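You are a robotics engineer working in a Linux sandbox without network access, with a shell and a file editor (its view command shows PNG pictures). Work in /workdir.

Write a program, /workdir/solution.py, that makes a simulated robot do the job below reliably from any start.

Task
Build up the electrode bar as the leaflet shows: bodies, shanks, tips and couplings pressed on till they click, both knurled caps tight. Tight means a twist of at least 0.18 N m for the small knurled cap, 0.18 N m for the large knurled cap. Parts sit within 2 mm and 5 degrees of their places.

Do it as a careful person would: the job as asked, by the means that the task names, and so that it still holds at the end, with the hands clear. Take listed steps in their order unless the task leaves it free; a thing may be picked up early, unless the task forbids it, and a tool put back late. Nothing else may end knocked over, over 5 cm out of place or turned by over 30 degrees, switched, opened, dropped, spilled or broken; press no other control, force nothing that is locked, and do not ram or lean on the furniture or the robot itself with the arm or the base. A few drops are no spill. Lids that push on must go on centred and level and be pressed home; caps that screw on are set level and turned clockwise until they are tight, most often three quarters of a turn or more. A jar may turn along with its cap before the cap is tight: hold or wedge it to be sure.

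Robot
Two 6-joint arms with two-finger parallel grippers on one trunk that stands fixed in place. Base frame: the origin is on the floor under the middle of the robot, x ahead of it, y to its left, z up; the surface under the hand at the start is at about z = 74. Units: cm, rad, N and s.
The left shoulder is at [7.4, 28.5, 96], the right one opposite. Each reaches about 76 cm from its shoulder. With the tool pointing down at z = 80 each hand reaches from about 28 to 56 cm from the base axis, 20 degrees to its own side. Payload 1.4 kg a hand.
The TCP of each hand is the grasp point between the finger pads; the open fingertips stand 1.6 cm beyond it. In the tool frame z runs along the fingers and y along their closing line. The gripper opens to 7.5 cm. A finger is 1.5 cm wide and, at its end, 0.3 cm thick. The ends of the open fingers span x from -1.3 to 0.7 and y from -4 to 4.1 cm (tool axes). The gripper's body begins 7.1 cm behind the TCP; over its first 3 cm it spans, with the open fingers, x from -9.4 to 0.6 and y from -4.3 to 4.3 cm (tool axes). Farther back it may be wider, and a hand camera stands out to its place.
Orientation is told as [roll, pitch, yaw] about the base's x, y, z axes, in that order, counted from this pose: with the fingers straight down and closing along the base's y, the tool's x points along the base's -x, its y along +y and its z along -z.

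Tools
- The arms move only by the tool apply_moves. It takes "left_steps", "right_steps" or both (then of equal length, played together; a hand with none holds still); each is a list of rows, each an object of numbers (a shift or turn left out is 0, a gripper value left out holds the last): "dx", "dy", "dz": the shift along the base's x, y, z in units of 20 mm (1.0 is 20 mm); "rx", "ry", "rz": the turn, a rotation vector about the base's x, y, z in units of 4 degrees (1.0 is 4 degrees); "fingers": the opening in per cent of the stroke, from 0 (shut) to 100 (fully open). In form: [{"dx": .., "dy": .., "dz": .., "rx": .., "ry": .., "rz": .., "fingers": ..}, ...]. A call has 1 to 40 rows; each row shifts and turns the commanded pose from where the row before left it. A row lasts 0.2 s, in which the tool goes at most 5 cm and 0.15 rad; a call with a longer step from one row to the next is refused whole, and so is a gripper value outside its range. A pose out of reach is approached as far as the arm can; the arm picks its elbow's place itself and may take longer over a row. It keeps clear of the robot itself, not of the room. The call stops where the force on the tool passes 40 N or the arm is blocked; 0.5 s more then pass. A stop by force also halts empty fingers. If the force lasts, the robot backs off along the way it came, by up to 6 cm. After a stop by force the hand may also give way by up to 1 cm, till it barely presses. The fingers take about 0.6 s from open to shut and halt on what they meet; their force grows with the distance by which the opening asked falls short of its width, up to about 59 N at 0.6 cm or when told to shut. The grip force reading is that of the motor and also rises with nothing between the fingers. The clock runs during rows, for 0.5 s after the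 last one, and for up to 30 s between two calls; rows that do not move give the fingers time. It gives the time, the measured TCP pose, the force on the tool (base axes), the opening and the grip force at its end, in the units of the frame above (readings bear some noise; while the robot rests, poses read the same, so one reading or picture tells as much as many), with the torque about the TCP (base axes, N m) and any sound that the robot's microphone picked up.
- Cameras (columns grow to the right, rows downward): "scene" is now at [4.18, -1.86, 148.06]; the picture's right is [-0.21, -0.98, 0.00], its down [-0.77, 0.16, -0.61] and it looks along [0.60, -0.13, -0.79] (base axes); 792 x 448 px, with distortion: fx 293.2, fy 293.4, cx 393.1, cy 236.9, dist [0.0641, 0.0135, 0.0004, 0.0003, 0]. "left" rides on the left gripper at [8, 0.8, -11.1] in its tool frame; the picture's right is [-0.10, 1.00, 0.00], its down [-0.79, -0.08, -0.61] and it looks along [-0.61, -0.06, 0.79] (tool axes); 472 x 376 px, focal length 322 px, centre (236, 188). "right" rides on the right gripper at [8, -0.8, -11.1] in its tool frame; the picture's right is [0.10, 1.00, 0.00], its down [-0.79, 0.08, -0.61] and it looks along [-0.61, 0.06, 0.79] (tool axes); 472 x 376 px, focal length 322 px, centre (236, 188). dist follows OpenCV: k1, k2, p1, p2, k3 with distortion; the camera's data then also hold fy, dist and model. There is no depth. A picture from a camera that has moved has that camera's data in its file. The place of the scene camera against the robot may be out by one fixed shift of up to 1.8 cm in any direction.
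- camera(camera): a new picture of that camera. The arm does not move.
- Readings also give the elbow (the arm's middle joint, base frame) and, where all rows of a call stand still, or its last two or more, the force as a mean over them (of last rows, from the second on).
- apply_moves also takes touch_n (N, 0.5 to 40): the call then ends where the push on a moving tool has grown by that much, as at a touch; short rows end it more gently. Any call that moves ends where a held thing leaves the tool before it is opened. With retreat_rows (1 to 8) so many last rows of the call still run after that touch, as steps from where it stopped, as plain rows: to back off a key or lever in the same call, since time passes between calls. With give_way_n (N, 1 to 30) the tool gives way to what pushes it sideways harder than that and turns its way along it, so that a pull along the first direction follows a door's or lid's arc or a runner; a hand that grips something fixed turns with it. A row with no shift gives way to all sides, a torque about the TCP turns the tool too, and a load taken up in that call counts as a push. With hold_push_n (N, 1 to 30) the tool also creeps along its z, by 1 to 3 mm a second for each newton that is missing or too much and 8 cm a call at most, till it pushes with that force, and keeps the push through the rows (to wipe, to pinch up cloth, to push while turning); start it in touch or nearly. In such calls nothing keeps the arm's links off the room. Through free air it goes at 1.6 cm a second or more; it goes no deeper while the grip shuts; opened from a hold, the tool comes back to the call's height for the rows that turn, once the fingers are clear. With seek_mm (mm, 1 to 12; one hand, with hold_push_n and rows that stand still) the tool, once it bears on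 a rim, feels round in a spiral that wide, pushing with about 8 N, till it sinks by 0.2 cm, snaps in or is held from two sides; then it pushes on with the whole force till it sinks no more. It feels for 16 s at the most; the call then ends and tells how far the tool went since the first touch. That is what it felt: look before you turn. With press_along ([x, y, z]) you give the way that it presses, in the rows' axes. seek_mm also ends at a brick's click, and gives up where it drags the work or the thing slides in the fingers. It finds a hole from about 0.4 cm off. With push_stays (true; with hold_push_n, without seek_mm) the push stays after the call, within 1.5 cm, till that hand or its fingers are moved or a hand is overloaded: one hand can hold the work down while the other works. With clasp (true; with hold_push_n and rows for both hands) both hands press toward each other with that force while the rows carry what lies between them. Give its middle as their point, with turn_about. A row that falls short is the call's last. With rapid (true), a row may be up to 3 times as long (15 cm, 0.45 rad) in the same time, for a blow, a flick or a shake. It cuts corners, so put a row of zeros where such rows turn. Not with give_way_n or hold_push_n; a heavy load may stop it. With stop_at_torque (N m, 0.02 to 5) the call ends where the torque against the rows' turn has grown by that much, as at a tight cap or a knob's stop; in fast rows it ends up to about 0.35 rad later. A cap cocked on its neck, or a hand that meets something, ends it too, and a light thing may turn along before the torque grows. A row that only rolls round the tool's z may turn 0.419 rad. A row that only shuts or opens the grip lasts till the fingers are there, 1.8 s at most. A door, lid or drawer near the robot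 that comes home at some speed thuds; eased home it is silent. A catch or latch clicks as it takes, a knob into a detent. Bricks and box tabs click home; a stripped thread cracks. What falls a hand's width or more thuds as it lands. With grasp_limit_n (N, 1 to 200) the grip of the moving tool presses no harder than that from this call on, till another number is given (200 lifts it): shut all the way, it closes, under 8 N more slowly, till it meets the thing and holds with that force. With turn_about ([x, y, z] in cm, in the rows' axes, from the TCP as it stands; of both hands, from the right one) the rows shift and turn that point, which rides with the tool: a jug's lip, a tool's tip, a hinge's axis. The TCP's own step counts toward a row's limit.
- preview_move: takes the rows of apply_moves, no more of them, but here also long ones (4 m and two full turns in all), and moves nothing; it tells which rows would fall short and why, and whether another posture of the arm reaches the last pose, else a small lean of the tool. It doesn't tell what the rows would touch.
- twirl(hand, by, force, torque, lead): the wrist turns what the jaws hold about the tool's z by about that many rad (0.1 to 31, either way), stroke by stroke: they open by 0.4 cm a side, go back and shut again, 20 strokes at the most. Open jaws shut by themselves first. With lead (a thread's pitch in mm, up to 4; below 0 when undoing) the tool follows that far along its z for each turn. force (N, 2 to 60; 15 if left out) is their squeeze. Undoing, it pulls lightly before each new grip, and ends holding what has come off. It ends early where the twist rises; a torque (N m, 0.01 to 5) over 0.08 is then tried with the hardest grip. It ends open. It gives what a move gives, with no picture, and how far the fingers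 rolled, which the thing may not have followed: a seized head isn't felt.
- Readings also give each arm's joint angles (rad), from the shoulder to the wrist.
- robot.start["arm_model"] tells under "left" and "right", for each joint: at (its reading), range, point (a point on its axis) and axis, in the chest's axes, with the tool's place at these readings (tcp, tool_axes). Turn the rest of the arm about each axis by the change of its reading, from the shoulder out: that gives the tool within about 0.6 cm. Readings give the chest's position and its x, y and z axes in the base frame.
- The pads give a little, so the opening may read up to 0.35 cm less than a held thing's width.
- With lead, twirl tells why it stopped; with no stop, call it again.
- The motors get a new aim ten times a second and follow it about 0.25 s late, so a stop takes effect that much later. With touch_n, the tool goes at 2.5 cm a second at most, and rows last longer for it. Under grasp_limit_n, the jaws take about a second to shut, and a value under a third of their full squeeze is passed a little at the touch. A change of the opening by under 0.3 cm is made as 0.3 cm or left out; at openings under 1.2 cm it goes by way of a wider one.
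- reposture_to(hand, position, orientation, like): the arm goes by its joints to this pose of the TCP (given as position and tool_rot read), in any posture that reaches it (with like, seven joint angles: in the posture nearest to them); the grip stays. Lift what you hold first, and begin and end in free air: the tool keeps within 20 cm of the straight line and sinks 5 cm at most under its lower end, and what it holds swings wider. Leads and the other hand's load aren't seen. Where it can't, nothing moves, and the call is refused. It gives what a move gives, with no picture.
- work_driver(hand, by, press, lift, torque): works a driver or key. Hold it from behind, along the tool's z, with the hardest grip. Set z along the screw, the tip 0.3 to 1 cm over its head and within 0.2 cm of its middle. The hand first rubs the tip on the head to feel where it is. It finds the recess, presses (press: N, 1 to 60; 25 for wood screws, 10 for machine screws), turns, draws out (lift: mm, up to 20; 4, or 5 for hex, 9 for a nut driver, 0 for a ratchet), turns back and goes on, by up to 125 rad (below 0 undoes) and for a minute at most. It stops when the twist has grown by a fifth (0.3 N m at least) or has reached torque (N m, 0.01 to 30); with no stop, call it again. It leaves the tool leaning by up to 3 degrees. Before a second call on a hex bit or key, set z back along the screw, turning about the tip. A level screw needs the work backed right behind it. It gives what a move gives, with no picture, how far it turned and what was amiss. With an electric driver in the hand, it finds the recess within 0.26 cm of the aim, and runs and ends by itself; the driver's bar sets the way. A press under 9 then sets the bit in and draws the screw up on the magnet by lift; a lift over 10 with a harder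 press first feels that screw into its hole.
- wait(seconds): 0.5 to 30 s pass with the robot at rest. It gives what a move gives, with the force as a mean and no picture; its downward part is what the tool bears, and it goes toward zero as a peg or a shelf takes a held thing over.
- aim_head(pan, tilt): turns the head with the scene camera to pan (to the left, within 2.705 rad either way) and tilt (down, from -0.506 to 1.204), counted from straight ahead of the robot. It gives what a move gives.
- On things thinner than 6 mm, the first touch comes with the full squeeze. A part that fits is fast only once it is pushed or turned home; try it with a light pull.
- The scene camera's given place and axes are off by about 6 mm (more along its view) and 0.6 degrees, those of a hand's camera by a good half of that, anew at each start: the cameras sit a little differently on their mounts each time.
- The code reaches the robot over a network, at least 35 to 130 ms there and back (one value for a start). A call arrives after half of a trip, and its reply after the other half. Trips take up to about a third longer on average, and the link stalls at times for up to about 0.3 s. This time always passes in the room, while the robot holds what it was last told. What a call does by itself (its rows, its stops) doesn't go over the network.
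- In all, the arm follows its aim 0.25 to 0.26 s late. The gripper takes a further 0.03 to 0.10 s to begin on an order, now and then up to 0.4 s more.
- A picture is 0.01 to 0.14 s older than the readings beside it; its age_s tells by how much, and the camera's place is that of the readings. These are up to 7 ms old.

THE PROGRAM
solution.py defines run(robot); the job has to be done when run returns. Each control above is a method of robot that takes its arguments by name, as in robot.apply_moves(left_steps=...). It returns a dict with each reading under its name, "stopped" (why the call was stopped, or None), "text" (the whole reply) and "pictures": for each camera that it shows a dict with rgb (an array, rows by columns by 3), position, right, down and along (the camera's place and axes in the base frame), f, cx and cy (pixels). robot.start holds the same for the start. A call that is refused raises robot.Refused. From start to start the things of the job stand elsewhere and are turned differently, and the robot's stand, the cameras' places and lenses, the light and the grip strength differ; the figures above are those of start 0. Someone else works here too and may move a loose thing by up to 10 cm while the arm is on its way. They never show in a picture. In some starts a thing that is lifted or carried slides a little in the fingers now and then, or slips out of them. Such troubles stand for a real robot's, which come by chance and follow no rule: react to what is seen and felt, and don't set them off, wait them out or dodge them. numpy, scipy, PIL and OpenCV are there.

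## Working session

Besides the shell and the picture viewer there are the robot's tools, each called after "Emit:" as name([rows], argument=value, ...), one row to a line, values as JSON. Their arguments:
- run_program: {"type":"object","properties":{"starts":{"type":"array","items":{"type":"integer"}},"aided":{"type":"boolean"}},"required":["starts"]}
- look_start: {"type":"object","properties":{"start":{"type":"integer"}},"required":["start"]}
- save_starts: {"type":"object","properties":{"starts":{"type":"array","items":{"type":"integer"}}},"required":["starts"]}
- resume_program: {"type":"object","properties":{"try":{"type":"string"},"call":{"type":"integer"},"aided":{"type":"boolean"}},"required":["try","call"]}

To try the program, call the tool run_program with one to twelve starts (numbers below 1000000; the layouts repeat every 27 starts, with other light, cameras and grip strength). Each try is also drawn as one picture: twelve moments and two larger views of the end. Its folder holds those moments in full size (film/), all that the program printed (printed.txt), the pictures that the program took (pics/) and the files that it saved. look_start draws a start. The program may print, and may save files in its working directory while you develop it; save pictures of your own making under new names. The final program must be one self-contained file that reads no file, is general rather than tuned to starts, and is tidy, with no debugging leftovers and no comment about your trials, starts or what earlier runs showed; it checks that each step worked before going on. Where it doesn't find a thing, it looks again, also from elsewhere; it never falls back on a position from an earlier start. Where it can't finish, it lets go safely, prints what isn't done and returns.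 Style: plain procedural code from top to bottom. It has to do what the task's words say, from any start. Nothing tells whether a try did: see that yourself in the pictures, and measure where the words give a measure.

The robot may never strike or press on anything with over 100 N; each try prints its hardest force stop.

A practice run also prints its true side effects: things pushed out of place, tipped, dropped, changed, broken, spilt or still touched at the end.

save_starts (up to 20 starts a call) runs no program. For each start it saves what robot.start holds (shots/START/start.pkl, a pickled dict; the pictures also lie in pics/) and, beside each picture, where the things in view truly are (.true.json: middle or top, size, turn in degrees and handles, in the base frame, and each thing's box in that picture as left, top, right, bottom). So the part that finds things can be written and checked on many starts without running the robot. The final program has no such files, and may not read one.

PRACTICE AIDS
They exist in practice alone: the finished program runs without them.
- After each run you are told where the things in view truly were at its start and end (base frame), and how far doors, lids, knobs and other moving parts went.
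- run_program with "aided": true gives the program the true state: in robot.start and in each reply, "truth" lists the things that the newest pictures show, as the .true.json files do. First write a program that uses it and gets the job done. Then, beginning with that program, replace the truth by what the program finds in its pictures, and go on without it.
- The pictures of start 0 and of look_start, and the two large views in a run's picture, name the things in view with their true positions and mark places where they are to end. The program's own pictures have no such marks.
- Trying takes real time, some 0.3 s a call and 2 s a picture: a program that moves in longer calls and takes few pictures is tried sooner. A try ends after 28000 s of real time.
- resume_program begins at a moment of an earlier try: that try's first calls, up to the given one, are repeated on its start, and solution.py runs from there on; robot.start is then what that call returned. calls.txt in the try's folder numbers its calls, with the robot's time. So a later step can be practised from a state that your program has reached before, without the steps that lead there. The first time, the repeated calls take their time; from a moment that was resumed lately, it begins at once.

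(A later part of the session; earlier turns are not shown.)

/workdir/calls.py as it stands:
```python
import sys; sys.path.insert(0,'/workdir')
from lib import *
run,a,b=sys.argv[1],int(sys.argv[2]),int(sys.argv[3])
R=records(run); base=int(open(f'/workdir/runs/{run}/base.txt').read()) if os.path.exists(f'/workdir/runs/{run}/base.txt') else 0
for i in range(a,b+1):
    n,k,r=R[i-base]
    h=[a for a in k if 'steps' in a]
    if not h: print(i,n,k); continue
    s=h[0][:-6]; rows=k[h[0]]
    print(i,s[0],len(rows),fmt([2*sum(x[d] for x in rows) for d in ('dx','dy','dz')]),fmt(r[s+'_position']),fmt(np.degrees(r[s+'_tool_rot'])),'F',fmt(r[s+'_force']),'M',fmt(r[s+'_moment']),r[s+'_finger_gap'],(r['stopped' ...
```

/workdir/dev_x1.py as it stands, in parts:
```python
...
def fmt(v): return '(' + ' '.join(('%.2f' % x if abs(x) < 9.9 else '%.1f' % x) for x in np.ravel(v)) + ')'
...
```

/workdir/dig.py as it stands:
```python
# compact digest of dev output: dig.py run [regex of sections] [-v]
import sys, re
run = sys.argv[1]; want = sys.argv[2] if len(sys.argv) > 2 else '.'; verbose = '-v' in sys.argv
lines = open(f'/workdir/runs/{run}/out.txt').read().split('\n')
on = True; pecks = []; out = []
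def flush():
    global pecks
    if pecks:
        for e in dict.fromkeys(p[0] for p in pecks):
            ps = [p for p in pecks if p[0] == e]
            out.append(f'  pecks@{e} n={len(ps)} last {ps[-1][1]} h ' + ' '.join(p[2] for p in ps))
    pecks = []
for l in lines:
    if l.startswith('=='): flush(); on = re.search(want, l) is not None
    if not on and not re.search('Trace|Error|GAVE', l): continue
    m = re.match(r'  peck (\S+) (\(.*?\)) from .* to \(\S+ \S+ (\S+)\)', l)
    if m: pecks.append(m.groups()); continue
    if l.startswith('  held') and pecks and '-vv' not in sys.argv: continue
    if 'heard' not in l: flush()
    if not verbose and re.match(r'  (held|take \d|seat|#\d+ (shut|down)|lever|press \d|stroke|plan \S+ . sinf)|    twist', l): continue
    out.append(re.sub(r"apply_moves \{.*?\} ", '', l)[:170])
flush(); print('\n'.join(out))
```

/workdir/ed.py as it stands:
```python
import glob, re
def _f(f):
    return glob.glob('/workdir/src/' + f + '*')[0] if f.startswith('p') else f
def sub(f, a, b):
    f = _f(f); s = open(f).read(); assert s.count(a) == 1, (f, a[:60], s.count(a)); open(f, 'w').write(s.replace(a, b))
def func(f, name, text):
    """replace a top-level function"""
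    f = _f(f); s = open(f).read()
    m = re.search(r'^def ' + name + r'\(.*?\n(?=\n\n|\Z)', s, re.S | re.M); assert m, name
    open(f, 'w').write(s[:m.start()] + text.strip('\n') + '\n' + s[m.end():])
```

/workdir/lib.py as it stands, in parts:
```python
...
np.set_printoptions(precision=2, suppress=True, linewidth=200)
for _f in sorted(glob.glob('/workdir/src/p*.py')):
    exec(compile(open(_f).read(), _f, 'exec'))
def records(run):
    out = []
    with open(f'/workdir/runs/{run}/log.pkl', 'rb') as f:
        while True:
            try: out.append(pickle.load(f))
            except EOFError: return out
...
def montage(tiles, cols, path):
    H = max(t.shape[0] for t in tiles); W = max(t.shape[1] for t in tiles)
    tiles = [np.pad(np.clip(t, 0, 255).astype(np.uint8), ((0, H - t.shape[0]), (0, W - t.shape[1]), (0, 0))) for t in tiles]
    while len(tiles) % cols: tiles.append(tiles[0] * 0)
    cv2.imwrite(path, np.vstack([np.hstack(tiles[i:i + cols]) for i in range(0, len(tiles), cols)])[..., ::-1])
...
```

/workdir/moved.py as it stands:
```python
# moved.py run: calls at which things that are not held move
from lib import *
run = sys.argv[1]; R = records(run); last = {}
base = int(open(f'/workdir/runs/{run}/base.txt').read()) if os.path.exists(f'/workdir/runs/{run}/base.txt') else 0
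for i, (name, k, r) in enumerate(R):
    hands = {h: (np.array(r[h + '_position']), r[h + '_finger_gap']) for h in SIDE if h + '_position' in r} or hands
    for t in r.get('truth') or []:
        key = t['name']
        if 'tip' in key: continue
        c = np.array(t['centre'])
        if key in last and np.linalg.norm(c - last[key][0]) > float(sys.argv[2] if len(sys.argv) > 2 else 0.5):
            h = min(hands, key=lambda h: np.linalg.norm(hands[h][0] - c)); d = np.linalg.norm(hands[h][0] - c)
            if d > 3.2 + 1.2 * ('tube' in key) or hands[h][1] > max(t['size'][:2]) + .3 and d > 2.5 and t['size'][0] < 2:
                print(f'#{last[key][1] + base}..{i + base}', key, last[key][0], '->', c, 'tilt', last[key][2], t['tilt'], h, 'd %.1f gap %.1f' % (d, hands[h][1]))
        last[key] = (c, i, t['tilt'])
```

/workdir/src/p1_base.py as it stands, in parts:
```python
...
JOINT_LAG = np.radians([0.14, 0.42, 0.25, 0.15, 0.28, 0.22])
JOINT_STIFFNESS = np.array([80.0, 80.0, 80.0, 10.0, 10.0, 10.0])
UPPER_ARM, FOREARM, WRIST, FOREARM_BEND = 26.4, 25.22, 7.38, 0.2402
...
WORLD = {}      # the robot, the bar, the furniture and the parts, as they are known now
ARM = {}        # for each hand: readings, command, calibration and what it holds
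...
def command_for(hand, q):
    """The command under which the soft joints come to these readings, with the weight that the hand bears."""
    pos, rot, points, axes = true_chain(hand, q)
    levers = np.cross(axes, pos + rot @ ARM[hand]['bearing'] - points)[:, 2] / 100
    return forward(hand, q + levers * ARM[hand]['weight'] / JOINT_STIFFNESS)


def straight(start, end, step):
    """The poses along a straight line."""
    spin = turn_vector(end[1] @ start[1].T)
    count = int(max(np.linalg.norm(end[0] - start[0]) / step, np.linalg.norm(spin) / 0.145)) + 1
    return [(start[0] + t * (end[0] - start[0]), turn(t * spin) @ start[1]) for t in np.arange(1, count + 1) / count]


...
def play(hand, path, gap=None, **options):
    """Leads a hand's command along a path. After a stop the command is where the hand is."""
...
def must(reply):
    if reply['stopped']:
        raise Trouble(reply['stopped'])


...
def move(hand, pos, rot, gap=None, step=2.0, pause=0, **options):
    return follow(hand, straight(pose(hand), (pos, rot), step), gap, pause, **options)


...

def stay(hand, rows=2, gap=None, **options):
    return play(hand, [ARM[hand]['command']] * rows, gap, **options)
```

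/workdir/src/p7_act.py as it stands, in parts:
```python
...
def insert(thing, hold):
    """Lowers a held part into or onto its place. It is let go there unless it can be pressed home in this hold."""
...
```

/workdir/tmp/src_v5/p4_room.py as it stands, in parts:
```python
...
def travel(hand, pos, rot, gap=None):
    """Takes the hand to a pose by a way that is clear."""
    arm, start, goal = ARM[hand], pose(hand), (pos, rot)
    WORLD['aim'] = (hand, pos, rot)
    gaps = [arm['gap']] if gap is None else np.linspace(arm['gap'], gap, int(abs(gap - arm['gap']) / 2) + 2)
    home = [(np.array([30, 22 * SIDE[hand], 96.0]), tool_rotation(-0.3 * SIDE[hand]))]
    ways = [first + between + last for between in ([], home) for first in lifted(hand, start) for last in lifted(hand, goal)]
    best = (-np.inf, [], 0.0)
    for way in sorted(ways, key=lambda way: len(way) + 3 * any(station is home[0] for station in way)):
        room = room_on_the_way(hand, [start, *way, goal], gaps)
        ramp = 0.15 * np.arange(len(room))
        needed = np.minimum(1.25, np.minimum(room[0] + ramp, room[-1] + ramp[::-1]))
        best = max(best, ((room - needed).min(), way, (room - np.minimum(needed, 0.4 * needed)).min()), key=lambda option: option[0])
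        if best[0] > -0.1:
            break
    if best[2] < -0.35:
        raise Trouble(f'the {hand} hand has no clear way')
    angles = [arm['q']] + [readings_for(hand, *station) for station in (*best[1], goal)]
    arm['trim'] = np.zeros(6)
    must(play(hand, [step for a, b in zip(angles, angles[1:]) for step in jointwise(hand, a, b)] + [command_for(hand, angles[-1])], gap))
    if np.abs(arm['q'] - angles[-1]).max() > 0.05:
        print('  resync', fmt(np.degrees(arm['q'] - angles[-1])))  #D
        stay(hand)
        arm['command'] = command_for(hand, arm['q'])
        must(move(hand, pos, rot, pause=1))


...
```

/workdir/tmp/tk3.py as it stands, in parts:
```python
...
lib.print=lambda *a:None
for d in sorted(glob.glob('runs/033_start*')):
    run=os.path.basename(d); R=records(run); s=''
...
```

```bash
cd /workdir; python3 - <<'EOF'
import sys,re,collections; sys.path.insert(0,'/workdir')
from lib import *
C=collections.Counter(); ex={}
for d in sorted(glob.glob('runs/033_start*')):
    run=os.path.basename(d)
    for i,(name,k,r) in enumerate(records(run)):
        for l in r.get('text','').split('\n'):
            if re.match(r'(time|left_|right_|chest|head|scene|\w+ joints allow)',l): continue
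            key=re.sub(r'[-\d.]+','#',l)[:230]; C[key]+=1; ex.setdefault(key,(run,i))
for k,v in C.most_common(30): print(v,ex[k],k)
EOF
python3 calls.py 033_start15 158 166 | cut -c1-200; python3 calls.py 033_start9 798 812 | cut -c1-200
```

```text
2323 ('033_start0', 4) taken
1457 ('033_start0', 709) stops so far: #, the hardest at # N
537 ('033_start12', 715) stops so far: #
67 ('033_start0', 193) heard: snap
18 ('033_start0', 515) stopped in row # (right hand): the torque grew by the amount asked; the commanded pose is now the measured one
5 ('033_start12', 715) heard: pop
5 ('033_start12', 877) stopped in row # (left hand): the held thing left the tool; the commanded pose is now the measured one
4 ('033_start12', 876) stopped in row # (left hand): the force on the tool passed its limit at # N (the readings are from after the stop); the commanded pose is now the measured one
3 ('033_start0', 709) stopped in row # (right hand): the force on the tool passed its limit at # N (the readings are from after the stop); the commanded pose is now the measured one
3 ('033_start0', 785) stopped in row # (right hand): the held thing left the tool; the commanded pose is now the measured one
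3 ('033_start12', 715) stopped in row # (left hand): the arm was blocked; the commanded pose is now the measured one
3 ('033_start13', 437) stopped in row # (left hand): the torque grew by the amount asked; the commanded pose is now the measured one
2 ('033_start12', 836) stopped in row # (right hand): the arm was blocked; the commanded pose is now the measured one
2 ('033_start12', 911) heard: snap, snap
2 ('033_start2', 708) heard: thud
1 ('033_start14', 1168) stopped in row # (left hand): the arm was blocked (hand on something outside); the commanded pose is now the measured one
1 ('033_start4', 980) left hand out of reach, approached as far as the arm can: row # (row #: the arm is stretched; short by # cm and # rad)
158 r 3 (-0.08 1.15 -1.46) (44.0 -27.4 77.0) (3.78 -47.6 97.6) F (-2.10 -0.20 0.80) M (0.01 -0.01 -0.02) 4.66 
159 r 4 (0.06 0.22 -0.01) (44.0 -27.2 76.9) (3.78 -48.1 97.8) F (-1.80 -0.60 0.40) M (0.01 -0.01 -0.01) 4.66 
160 r 3 (-0.40 1.17 -1.11) (43.7 -26.1 75.8) (3.78 -48.3 97.8) F (-0.50 0.00 1.10) M (-0.05 0.05 0.00) 4.66 
161 r 3 (0.24 -0.16 0.06) (43.9 -26.2 75.9) (3.38 -47.9 99.0) F (-3.90 1.10 1.00) M (-0.01 -0.01 -0.04) 4.66 
162 r 1 (0.00 0.00 0.00) (44.0 -26.2 75.9) (2.98 -47.9 99.4) F (-1.80 -0.10 0.00) M (0.04 0.00 -0.02) 2.63 
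163 r 2 (0.11 -0.26 0.37) (44.0 -26.4 75.9) (3.27 -47.4 97.8) F (2.50 0.00 -0.60) M (0.03 0.03 -0.01) 2.63 
164 r 1 (0.00 0.00 0.00) (43.8 -26.4 75.9) (2.98 -47.3 97.8) F (1.20 -1.70 -0.10) M (0.02 -0.02 0.06) 4.63 
165 r 4 (0.28 -2.96 2.57) (44.0 -29.1 78.4) (2.64 -46.9 96.4) F (-3.10 1.80 -0.70) M (0.01 0.01 -0.07) 4.63 
166 r 19 (1.64 5.26 5.56) (45.9 -24.1 84.0) (-5.73 -10.9 -15.3) F (0.10 -0.70 -0.30) M (0.00 0.05 0.04) 0.0 
798 l 10 (-1.17 0.77 -3.30) (52.9 13.7 82.1) (-1.60 -7.28 -40.3) F (1.00 -1.30 10.2) M (0.06 -0.07 0.04) 2.12 
799 l 7 (-0.92 0.29 -1.72) (52.8 13.7 81.9) (-2.01 -6.99 -40.2) F (-1.20 -0.60 13.6) M (0.01 -0.40 -0.01) 2.12 
800 l 7 (2.25 -0.72 4.57) (53.0 13.7 82.2) (-1.83 -7.33 -40.2) F (7.60 -4.20 1.30) M (0.05 -0.09 0.06) 2.12 
801 l 1 (0.00 0.00 0.00) (52.9 13.6 82.2) (-1.83 -7.22 -40.4) F (-0.10 0.10 0.10) M (-0.02 0.00 0.01) 3.33 
802 l 4 (0.05 0.49 4.52) (52.9 14.0 85.6) (-1.72 -8.02 -40.7) F (4.20 -1.80 -0.80) M (0.01 -0.03 0.04) 3.33 
803 camera {'camera': 'left'}
804 l 17 (-32.1 32.9 13.9) (21.2 47.2 99.8) (-1.20 0.92 27.6) F (1.00 1.20 0.70) M (0.00 -0.02 0.01) 3.33 
805 r 25 (45.3 50.6 -16.5) (64.3 1.66 83.8) (-5.79 -49.9 37.0) F (-4.90 -2.50 0.30) M (-0.03 0.01 0.01) 0.0 
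806 r 1 (0.00 0.00 0.00) (64.3 1.66 83.8) (-5.79 -49.9 37.1) F (-4.40 -1.50 0.20) M (-0.04 0.00 0.01) 0.0 
807 camera {'camera': 'right'}
808 r 25 (-45.3 -50.6 16.5) (19.2 -48.8 100.0) (-2.92 -0.97 -25.3) F (1.00 0.20 0.10) M (-0.04 0.00 0.01) 0.0 
809 l 20 (45.3 -39.4 -22.5) (66.2 7.64 77.8) (25.8 -49.1 -94.6) F (9.00 -1.60 -1.60) M (0.01 0.13 -0.02) 2.52 
810 l 2 (-0.01 -0.22 0.29) (66.3 7.63 77.8) (26.4 -49.1 -95.0) F (1.10 0.00 -0.20) M (-0.01 0.00 -0.02) 2.52 
811 l 6 (-0.21 -0.04 -0.16) (66.2 7.59 77.6) (26.5 -49.2 -95.1) F (1.90 -1.00 0.40) M (-0.03 0.01 -0.04) 2.52 
812 l 5 (-0.18 -0.03 -0.07) (66.0 7.49 77.4) (26.1 -49.2 -94.8) F (4.20 -0.40 0.30) M (0.02 -0.03 -0.02) 2.52 
```

```bash
cd /workdir; cat > tmp/e7.py <<'EOF'
import sys; sys.path.insert(0,'/workdir')
from ed import *
sub('p4', """    if np.abs(arm['q'] - angles[-1]).max() > 0.05:
        print('  resync', fmt(np.degrees(arm['q'] - angles[-1])))  #D
        stay(hand)
        arm['command'] = command_for(hand, arm['q'])
        must(move(hand, pos, rot, pause=1))
""", """    arrive(hand, angles[-1], np.clip(angles[-1] - angles[-2], -JOINT_LAG, JOINT_LAG))
""")
sub('p1', """def stay(hand, rows=2""", '''def arrive(hand, q, lag):
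    """Makes sure that a hand in free air has come to these readings. If not, its command isn't what it was thought to be."""
    arm = ARM[hand]
    if (np.abs(q - lag - arm['q']) > JOINT_DOUBT).any():
        before = np.degrees(q - lag - arm['q'])  #D
        stay(hand)
        if (np.abs(q - lag - arm['q']) > JOINT_DOUBT).any():
            print('  resync', hand[0], fmt(before), fmt(np.degrees(q - lag - arm['q'])), 'bend %.0f' % np.degrees(q[2] - FOREARM_BEND), WORLD['robot'].n)  #D
            arm['command'] = command_for(hand, arm['q'] + lag)
            must(play(hand, straight(arm['command'], command_for(hand, q), 1.0)))


def stay(hand, rows=2''')
sub('p1', "JOINT_STIFFNESS =", "JOINT_DOUBT = np.radians([0.6, 1.1, 1.5, 1.1, 0.7, 0.8])\nJOINT_STIFFNESS =")
EOF
python3 tmp/e7.py; cat tmp/bench3.py; python3 dig.py 033_start12 'long shank|short shank|first tip' -v | sed -n 4,200p | grep -vE "held|seat|examine|take|shut" | cut -c1-150 | head -70
```

```text
import sys; sys.path.insert(0,'/workdir'); sys.path.insert(0,'/workdir/tmp')
from why import *
for run in sys.argv[1:]:
    prep(run); print(run,'bar',fmt(WORLD['bar'][0][:2])); t0=time.time()
    for n in STEPS:
        t=THINGS[n]
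        if t['state']!='lost':
            leg=plan(t,seat_of(n),None)
            if leg['cost']>9 or np.isnan(leg['pick'].get('grasp',{}).get('slant',0)): print('    ',f"{n} {fmt(middle_of(t))} {described(leg) if np.isfinite(leg['cost']) else 'INF'}")
        t.update(seat_of(n),state='mounted')
        if STEPS[n][3]=='press' and pressing_hold(t)['cost']>8: print('    ',f"{n} press {pressing_hold(t)['cost']:.1f}")
        if STEPS[n][3]=='screw' and turning_hold(t)[0]['cost']>6: print('    ',f"{n} turn {turning_hold(t)[0]['cost']:.1f}")
    print('    ',round(time.time()-t0),'s')
== long shank t 1047.2
  plan 1.6 r s-48 l3.8 c0.9 yaw85 -> r s-48 l3.8 c0.7 yaw150 
  plan 0.7 r sinf l0.0 c0.6 yaw85 -> r sinf l0.0 c0.7 yaw150 
  pecks@6.5 n=1 last (-0.03 0.07) h 5.39
  pecks@1.6 n=1 last (-0.03 0.07) h 0.62
  in (0.10 0.02 0.37) F (-4.40 -4.40 3.00)
  left T[-0.04 0.17 -0.12 t0/0]
  lever 0.2 reach 49.3
  press 10 (0.20 1.10 9.60) (-0.11 -0.12 -0.03) moved (-0.22 -0.02 -0.14)
   !! #710 t=1125.9 ['heard: snap']
  press 15 (0.60 -0.40 14.1) (-0.27 -0.20 0.02) moved (-0.25 0.10 -0.28)
  left T[-0.04 0.17 -0.02 t0/0]
== short shank t 1130.2
   !! #715 t=1132.4 ['heard: pop', 'stopped in row 8 (left hand): the arm was blocked; the commanded pose is now the measured one']
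  shifting left reach 0.97 room 0.36 grip 0.42 skew 35 width 3.4 (-52.1 53.1 -0.18) (2.75 0.08 0.45)
  plan 8.7 l s90 l2.7 c3.8 yaw93 -> l s90 l2.7 c0.8 yaw-120 (39.0 15.0 75.1)
  resync (-2.56 3.42 -7.83 5.57 -0.97 -0.17)
  plan 4.1 l sinf l0.0 cinf yaw93 -> l sinf l0.0 c0.0 yaw-120 (39.0 15.0 75.1)
  #736 down err (-0.04 0.05 -0.05) 0.2deg gap 2.11
  plan 1.7 r s-40 l3.7 c1.2 yaw60 -> r s-40 l3.7 c0.5 yaw-90 
   !! #752 t=1193.3 ['stopped in row 3 (right hand): the force on the tool passed its limit at 40 N (the readings are from after the stop); the comman
  TROUBLE stopped in row 3 (right hand): the force on the tool passed its limit at 40 N (the readings are from after the stop); the commanded pose is 
  plan 2.9 l s55 l3.7 c1.6 yaw-113 -> l s55 l3.7 c1.3 yaw-10 
  plan 0.9 l sinf l0.0 c0.3 yaw-120 -> l sinf l0.0 c0.9 yaw-10 
  pecks@4.5 n=1 last (-0.01 -0.09) h 3.23
  pecks@1.6 n=1 last (-0.01 -0.09) h 0.50
  in (-0.05 0.07 0.14) F (-3.40 3.40 3.00)
  left T[-0.07 0.17 -0.12 t0/0]
  lever 0.0 reach 44.4
  press 10 (0.80 0.40 10.0) (-0.10 0.07 -0.04) moved (-0.07 0.01 -0.12)
  press 15 (1.20 0.30 14.0) (-0.05 0.03 -0.01) moved (-0.15 0.06 -0.24)
   !! #791 t=1260.0 ['heard: snap']
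  press 19 (0.80 0.00 17.0) (-0.12 0.13 0.00) moved (-0.17 0.05 -0.38)
  press 23 (-0.60 0.20 21.0) (-0.09 -0.06 -0.02) moved (-0.19 0.02 -0.48)
  press 27 (0.50 -0.30 24.0) (-0.10 -0.03 -0.03) moved (-0.36 -0.06 -0.67)
  press 30 (0.20 -0.40 26.7) (-0.03 0.06 -0.01) moved (-0.47 0.02 -0.91)
  press 33 (0.30 0.80 27.9) (-0.06 0.06 -0.03) moved (-0.59 -0.08 -1.31)
  press 36 (0.80 -0.10 29.9) (-0.11 0.05 -0.05) moved (-0.62 -0.07 -1.43)
  left T[-0.07 0.17 -0.02 t0/0]
  TROUBLE the short shank didn't click 800
  check (0.57 0.88 0.80 0.40 0.32 0.35 0.27 0.27 0.25 0.18 0.18 0.20 0.14 0.14 0.15 0.16 0.17) 0.92 (0.01 0.04 0.00) T[-0.07 0.17 -0.02 t0/0] #801
  lever 0.3 reach 44.4
  press 10 (-0.90 -0.60 9.10) (0.03 0.10 -0.04) moved (-0.01 -0.12 -0.16)
  press 15 (-1.00 -0.30 14.3) (0.07 0.19 -0.02) moved (-0.07 -0.03 -0.25)
  press 19 (-1.70 0.20 17.8) (0.06 0.14 0.00) moved (-0.10 -0.04 -0.32)
  press 23 (2.40 1.30 21.6) (0.01 0.28 -0.05) moved (-0.13 -0.10 -0.41)
  press 27 (0.30 -0.20 24.1) (-0.06 0.35 -0.04) moved (-0.33 -0.14 -0.61)
  press 30 (2.60 0.00 27.4) (0.00 0.33 -0.03) moved (-0.39 -0.06 -0.70)
  press 33 (2.00 0.90 28.8) (-0.06 0.33 -0.03) moved (-0.51 -0.22 -1.12)
   !! #815 t=1299.2 ['stopped in row 4 (right hand): the force on the tool passed its limit at 40 N (the readings are from after the stop); the comman
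  press 36 (1.10 -0.20 2.70) (-0.05 0.15 -0.04) moved (0.01 -0.08 -0.31)
  left T[-0.07 0.17 -0.02 t0/0]
  lever 0.3 reach 46.6
  press 10 (-3.10 -0.90 11.7) (0.05 -0.22 -0.03) moved (-0.01 -0.17 -0.22)
  press 15 (-1.40 -0.70 17.6) (-0.07 -0.08 -0.03) moved (-0.03 -0.19 -0.34)
  press 19 (0.00 1.20 21.3) (-0.04 0.08 -0.03) moved (-0.07 -0.12 -0.39)
  press 23 (-0.60 -1.20 24.1) (0.02 0.01 -0.07) moved (-0.25 -0.19 -0.62)
  press 27 (-2.50 -1.50 26.0) (0.03 -0.11 -0.09) moved (-0.35 -0.19 -0.90)
  press 30 (0.00 1.00 28.4) (0.00 -0.03 -0.19) moved (-0.45 -0.20 -1.47)
   !! #836 t=1330.7 ['stopped in row 6 (right hand): the arm was blocked; the commanded pose is now the measured one']
  press 33 (0.70 0.90 1.60) (-0.02 -0.10 0.00) moved (-0.01 -0.08 -0.40)
  left T[-0.06 0.17 0.40 t0/0]
  resync (-0.19 -1.39 4.24 -2.30 -1.27 -0.27)
  lever 0.2 reach 49.8
  press 10 (-1.10 -0.60 10.1) (0.04 -0.08 0.01) moved (-0.01 -0.04 -0.25)
  press 15 (0.90 1.10 15.3) (-0.01 0.01 0.06) moved (-0.05 -0.06 -0.30)
  press 19 (-0.10 0.40 19.0) (0.07 -0.07 0.00) moved (-0.09 -0.04 -0.42)
  press 23 (0.20 0.90 21.8) (0.09 -0.03 0.05) moved (-0.13 -0.01 -0.52)
  press 27 (0.80 0.70 25.4) (0.05 0.04 0.03) moved (-0.28 -0.13 -0.74)
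  press 30 (-0.60 -0.60 27.6) (0.10 -0.04 0.09) moved (-0.34 -0.17 -1.07)
```

```bash
cd /workdir; for p in "12 711 716" "12 749 752" "12 873 877" "6 843 846" "4 1175 1179" "14 1165 1169" "0 707 710" "0 783 786" "13 1050 1053" "7 126 129"; do set -- $p; echo "-- $p"; python3 calls.py 033_start$1 $2 $3 | cut -c1-170; done; python3 moved.py 033_start12 | sed -n 1,12p
```

```text
-- 12 711 716
711 l 7 (2.20 -1.32 4.51) (47.6 4.28 81.7) (-1.43 -4.81 -25.3) F (-1.40 2.00 1.70) M (-0.12 -0.04 0.00) 2.14 
712 l 1 (0.00 0.00 0.00) (47.4 4.47 81.1) (-1.32 -4.35 -25.4) F (-0.60 1.20 -0.50) M (-0.02 0.01 0.00) 3.34 
713 l 4 (-0.62 -0.07 3.89) (46.7 4.47 84.4) (-1.32 -4.47 -25.5) F (6.40 -4.30 -0.70) M (-0.07 -0.03 -0.03) 3.34 
714 camera {'camera': 'left'}
715 l 12 (17.9 20.7 -2.47) (49.5 5.98 85.8) (-10.4 -7.62 -9.34) F (-0.10 -9.70 -3.20) M (0.55 -0.22 -0.12) 0.0 stopped in row 8 (left hand): 
716 l 16 (12.6 19.0 -2.00) (62.5 27.2 84.4) (11.5 20.6 -110.5) F (1.30 -0.90 1.00) M (-0.03 0.05 0.01) 0.0 
-- 12 749 752
749 camera {'camera': 'right'}
750 r 4 (1.57 1.84 -1.20) (37.4 13.7 77.0) (-0.69 -49.1 66.6) F (-3.40 -4.10 1.80) M (0.00 -0.07 -0.05) 3.53 
751 r 3 (-0.42 0.49 0.33) (37.1 14.1 77.2) (-0.40 -49.1 66.8) F (-0.40 -1.10 -0.20) M (0.02 -0.05 -0.03) 3.53 
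752 r 3 (0.58 0.89 -1.25) (37.5 14.6 76.5) (-0.40 -49.1 66.4) F (0.50 0.80 0.70) M (-0.02 0.01 0.03) 3.53 stopped in row 3 (right hand):
-- 12 873 877
873 l 1 (0.00 0.00 0.00) (48.0 4.53 81.5) (-2.01 -5.21 -25.0) F (-1.80 0.90 -0.20) M (-0.02 0.04 0.04) 3.34 
874 l 4 (-0.29 -0.04 4.16) (47.6 4.77 84.7) (-1.78 -5.33 -24.8) F (-0.30 1.10 -0.40) M (-0.05 -0.03 -0.02) 3.34 
875 camera {'camera': 'left'}
876 l 11 (2.09 28.9 -3.69) (48.2 4.99 85.3) (-20.1 -3.32 -17.1) F (-15.6 4.90 -3.10) M (-0.02 -0.06 -0.01) 1.44 stopped in row 7 (left hand): 
877 l 10 (3.75 33.2 -1.73) (53.0 17.1 84.8) (-17.2 -1.32 -0.80) F (0.40 -0.80 0.00) M (0.09 -0.03 0.00) 0.0 stopped in row 5 (left hand): 
-- 6 843 846
843 r 4 (0.30 0.21 -2.69) (47.5 -1.79 87.0) (0.52 -10.6 30.9) F (-3.60 -3.60 0.00) M (0.02 0.01 -0.02) 3.31 
844 r 3 (0.11 0.18 -1.78) (47.8 -1.61 85.4) (0.92 -10.6 30.9) F (0.50 0.90 1.20) M (-0.01 0.01 -0.02) 3.31 
845 r 1 (0.00 0.00 0.00) (47.9 -1.67 85.4) (0.80 -10.5 30.9) F (-3.80 -2.60 -0.30) M (-0.01 -0.02 -0.02) 1.88 
846 r 10 (-0.95 -1.03 -3.33) (47.9 -1.84 85.2) (0.92 -10.0 30.8) F (-2.60 -1.50 9.00) M (-0.03 -0.07 -0.03) 1.88 
-- 4 1175 1179
1175 l 7 (-0.85 0.20 -1.20) (47.5 8.92 85.8) (-2.46 -2.01 -127.7) F (-1.90 0.60 23.1) M (-0.05 -0.19 -0.04) 1.89 
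1176 l 7 (-0.88 0.22 -1.16) (47.4 8.97 85.5) (-2.92 -2.12 -127.7) F (-1.40 0.00 26.1) M (-0.06 -0.25 -0.10) 1.89 
1177 l 6 (-0.68 0.18 -0.84) (47.3 8.94 85.2) (-3.38 -2.18 -127.7) F (-0.90 0.60 27.8) M (-0.10 -0.24 -0.09) 1.89 
1178 l 6 (-0.70 0.19 -0.82) (47.8 8.85 86.0) (-2.01 -1.20 -128.0) F (0.30 -1.20 0.80) M (-0.03 -0.04 -0.02) 1.89 stopped in row 6 (left hand): 
1179 l 2 (-0.42 0.06 -0.70) (47.7 8.85 86.0) (-2.12 -1.72 -127.6) F (-6.70 4.60 2.40) M (-0.03 -0.13 0.01) 1.89 
-- 14 1165 1169
1165 l 7 (-1.18 0.77 -1.43) (52.4 2.82 79.8) (0.80 -19.5 -67.2) F (-0.60 -0.30 18.3) M (-0.27 0.03 -0.05) 1.85 
1166 l 7 (-1.22 0.79 -1.35) (52.2 2.88 79.4) (0.23 -19.1 -67.3) F (-1.90 0.50 24.5) M (-0.63 -0.37 -0.13) 1.85 
1167 l 7 (-0.94 0.61 -0.96) (52.2 2.88 79.3) (0.23 -19.1 -67.2) F (-1.20 0.80 25.4) M (-0.23 0.00 -0.09) 1.85 
1168 l 7 (-0.95 0.62 -0.92) (52.6 2.62 80.2) (0.97 -20.4 -67.5) F (-2.50 1.10 1.90) M (0.16 -0.15 0.06) 1.85 stopped in row 5 (left hand): 
1169 l 2 (-0.47 0.25 -0.48) (52.6 2.58 80.2) (0.97 -20.1 -67.3) F (9.20 -5.20 4.90) M (0.00 0.04 -0.10) 1.85 
-- 0 707 710
707 r 2 (0.23 0.02 0.60) (47.7 -19.5 80.7) (-1.38 -35.9 4.01) F (-0.30 -0.50 -3.30) M (0.05 -0.01 0.06) 0.54 
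708 r 1 (0.00 0.00 0.00) (47.7 -19.6 80.7) (-1.72 -35.9 4.18) F (-1.20 -0.50 -0.10) M (0.01 0.01 0.04) 1.06 
709 r 4 (-2.02 0.03 3.17) (47.6 -19.6 80.8) (-1.60 -38.4 4.07) F (-0.80 -0.30 -0.90) M (0.18 -0.10 0.12) 1.06 stopped in row 4 (right hand):
710 camera {'camera': 'right'}
-- 0 783 786
783 r 4 (-0.04 -0.48 4.25) (47.3 -1.43 85.4) (-0.57 -11.9 43.1) F (-4.10 -2.70 -2.10) M (0.04 -0.06 -0.06) 3.33 
784 camera {'camera': 'right'}
785 r 12 (-13.9 0.88 -4.66) (40.8 -1.71 85.5) (0.63 -1.89 62.6) F (-0.90 -0.80 -0.30) M (-0.03 0.01 0.05) 0.0 stopped in row 4 (right hand):
786 r 6 (-8.07 -3.77 -4.29) (32.8 -5.28 81.1) (-2.58 -2.52 98.7) F (4.40 4.70 -1.50) M (-0.01 0.06 -0.04) 0.0 
-- 13 1050 1053
1050 camera {'camera': 'left'}
1051 l 3 (-0.23 -1.80 -1.40) (36.4 19.9 75.7) (2.12 -47.4 -93.7) F (3.40 1.70 -1.10) M (0.03 -0.01 -0.07) 3.3 
1052 l 3 (0.02 -1.12 -0.99) (36.4 19.3 75.0) (2.18 -47.4 -93.6) F (-0.40 -0.40 0.50) M (0.04 0.01 0.00) 3.3 stopped in row 3 (left hand): 
1053 l 27 (-0.24 1.40 3.35) (36.1 20.5 78.5) (-1.49 32.7 85.9) F (-0.50 -0.30 0.30) M (-0.04 -0.03 0.02) 3.3 
-- 7 126 129
126 l 7 (-1.35 0.67 -1.36) (52.5 8.23 80.1) (-0.40 -14.8 -37.6) F (-0.50 0.00 17.6) M (-0.12 -0.10 0.01) 2.52 
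127 l 7 (-1.39 0.69 -1.27) (52.2 8.31 79.9) (-0.52 -14.2 -37.6) F (2.20 -0.70 21.0) M (-0.12 -0.20 -0.03) 2.52 
128 l 7 (-1.42 0.70 -1.17) (52.8 7.84 79.6) (-0.52 -15.8 -37.4) F (4.70 -1.70 0.50) M (-0.06 0.01 -0.03) 2.52 stopped in row 5 (left hand): 
129 l 2 (-0.64 0.42 -0.08) (52.8 7.94 79.6) (-0.52 -15.7 -37.6) F (3.20 -2.10 0.00) M (-0.03 0.00 0.03) 2.52 
```

```bash
cd /workdir; python3 - <<'EOF'
import sys; sys.path.insert(0,'/workdir')
from lib import *
R=records('033_start0'); tiles=[]
for i in range(700,716):
    if R[i][0]=='camera': tiles.append(R[i][2]['pictures'][R[i][1]['camera']]['rgb'][::-1,::-1]); print(i)
montage(tiles[:3],3,'tmp/m.png'); print(R[708][1], R[708][2]['text'][:300])
EOF
python3 dig.py 033_start0 'short tube' -v | sed -n 4,30p | cut -c1-150
```

```text
710
711
715
{'right_steps': [{'dx': 0.0, 'dy': 0.0, 'dz': 0.0, 'rx': 0.0, 'ry': 0.0, 'rz': 0.0, 'fingers': 25.866666666666667}]} time: 1081.9
left_position: [20.96, 47.27, 99.6]
left_tool_rot: [-0.049, -0.002, 0.506]
left_force: [1.2, 0.1, 0.2]
left_mean force: [1.02, 0.52, 0.34]
left_moment: [-0.02, -0.01, 0.02]
left_finger_gap: 0.0
left_grasp_force: 45.1
left_joint angles: [-0.829, 0.005, 0.0, 1.758, 1.393, 1.524, -0.325]
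l
bar (48.1 -10.9 74.0) (0.00 0.00 0.02) lost []
== short tube t 1039.0
  examine (43.6 15.4 77.5) fit 0.90 seen 1.00 lead 1.00 T[-0.14 0.09 0.00 t0/0] #686
  plan 0.5 r s30 l4.1 c0.3 yaw39 -> r s30 l4.1 c0.3 yaw0 
  take 0.94 0.96 (0.52 0.51 0.06) T[0.38 0.60 0.06 t1/0] #691
  #694 shut 0.70 err (-0.01 0.04 0.04) 0.2deg gap 0.54
  held 0.79 (0.06 0.01 -0.14) 1.5deg T[0.31 0.67 0.34 t2/0] #696
  plan 0.5 r sinf l0.0 c0.3 yaw48 -> r sinf l0.0 c0.5 yaw0 
  seat (0.04 -0.08 -0.02) (-0.03 -0.01)
  held 0.77 (0.01 0.00 -0.04) 0.2deg T[0.39 0.04 -0.17 t1/2] #699
  pecks@2.9 n=1 last (0.04 -0.08) h 1.76
  pecks@1.3 n=1 last (0.04 -0.08) h 0.27
  in (0.16 -0.00 -0.13) F (-0.70 -0.40 5.10)
   !! #709 t=1083.6 ['stopped in row 4 (right hand): the force on the tool passed its limit at 40 N (the readings are from after the stop); the comman
  left T[0.08 0.13 -0.00 t0/0]
  check (0.79 0.95 0.80 0.76 0.74 0.71 0.64 0.62 0.63 0.55 0.62 0.53) 0.81 (0.00 -0.02 -0.01) T[0.08 0.13 -0.00 t0/0] #711
```

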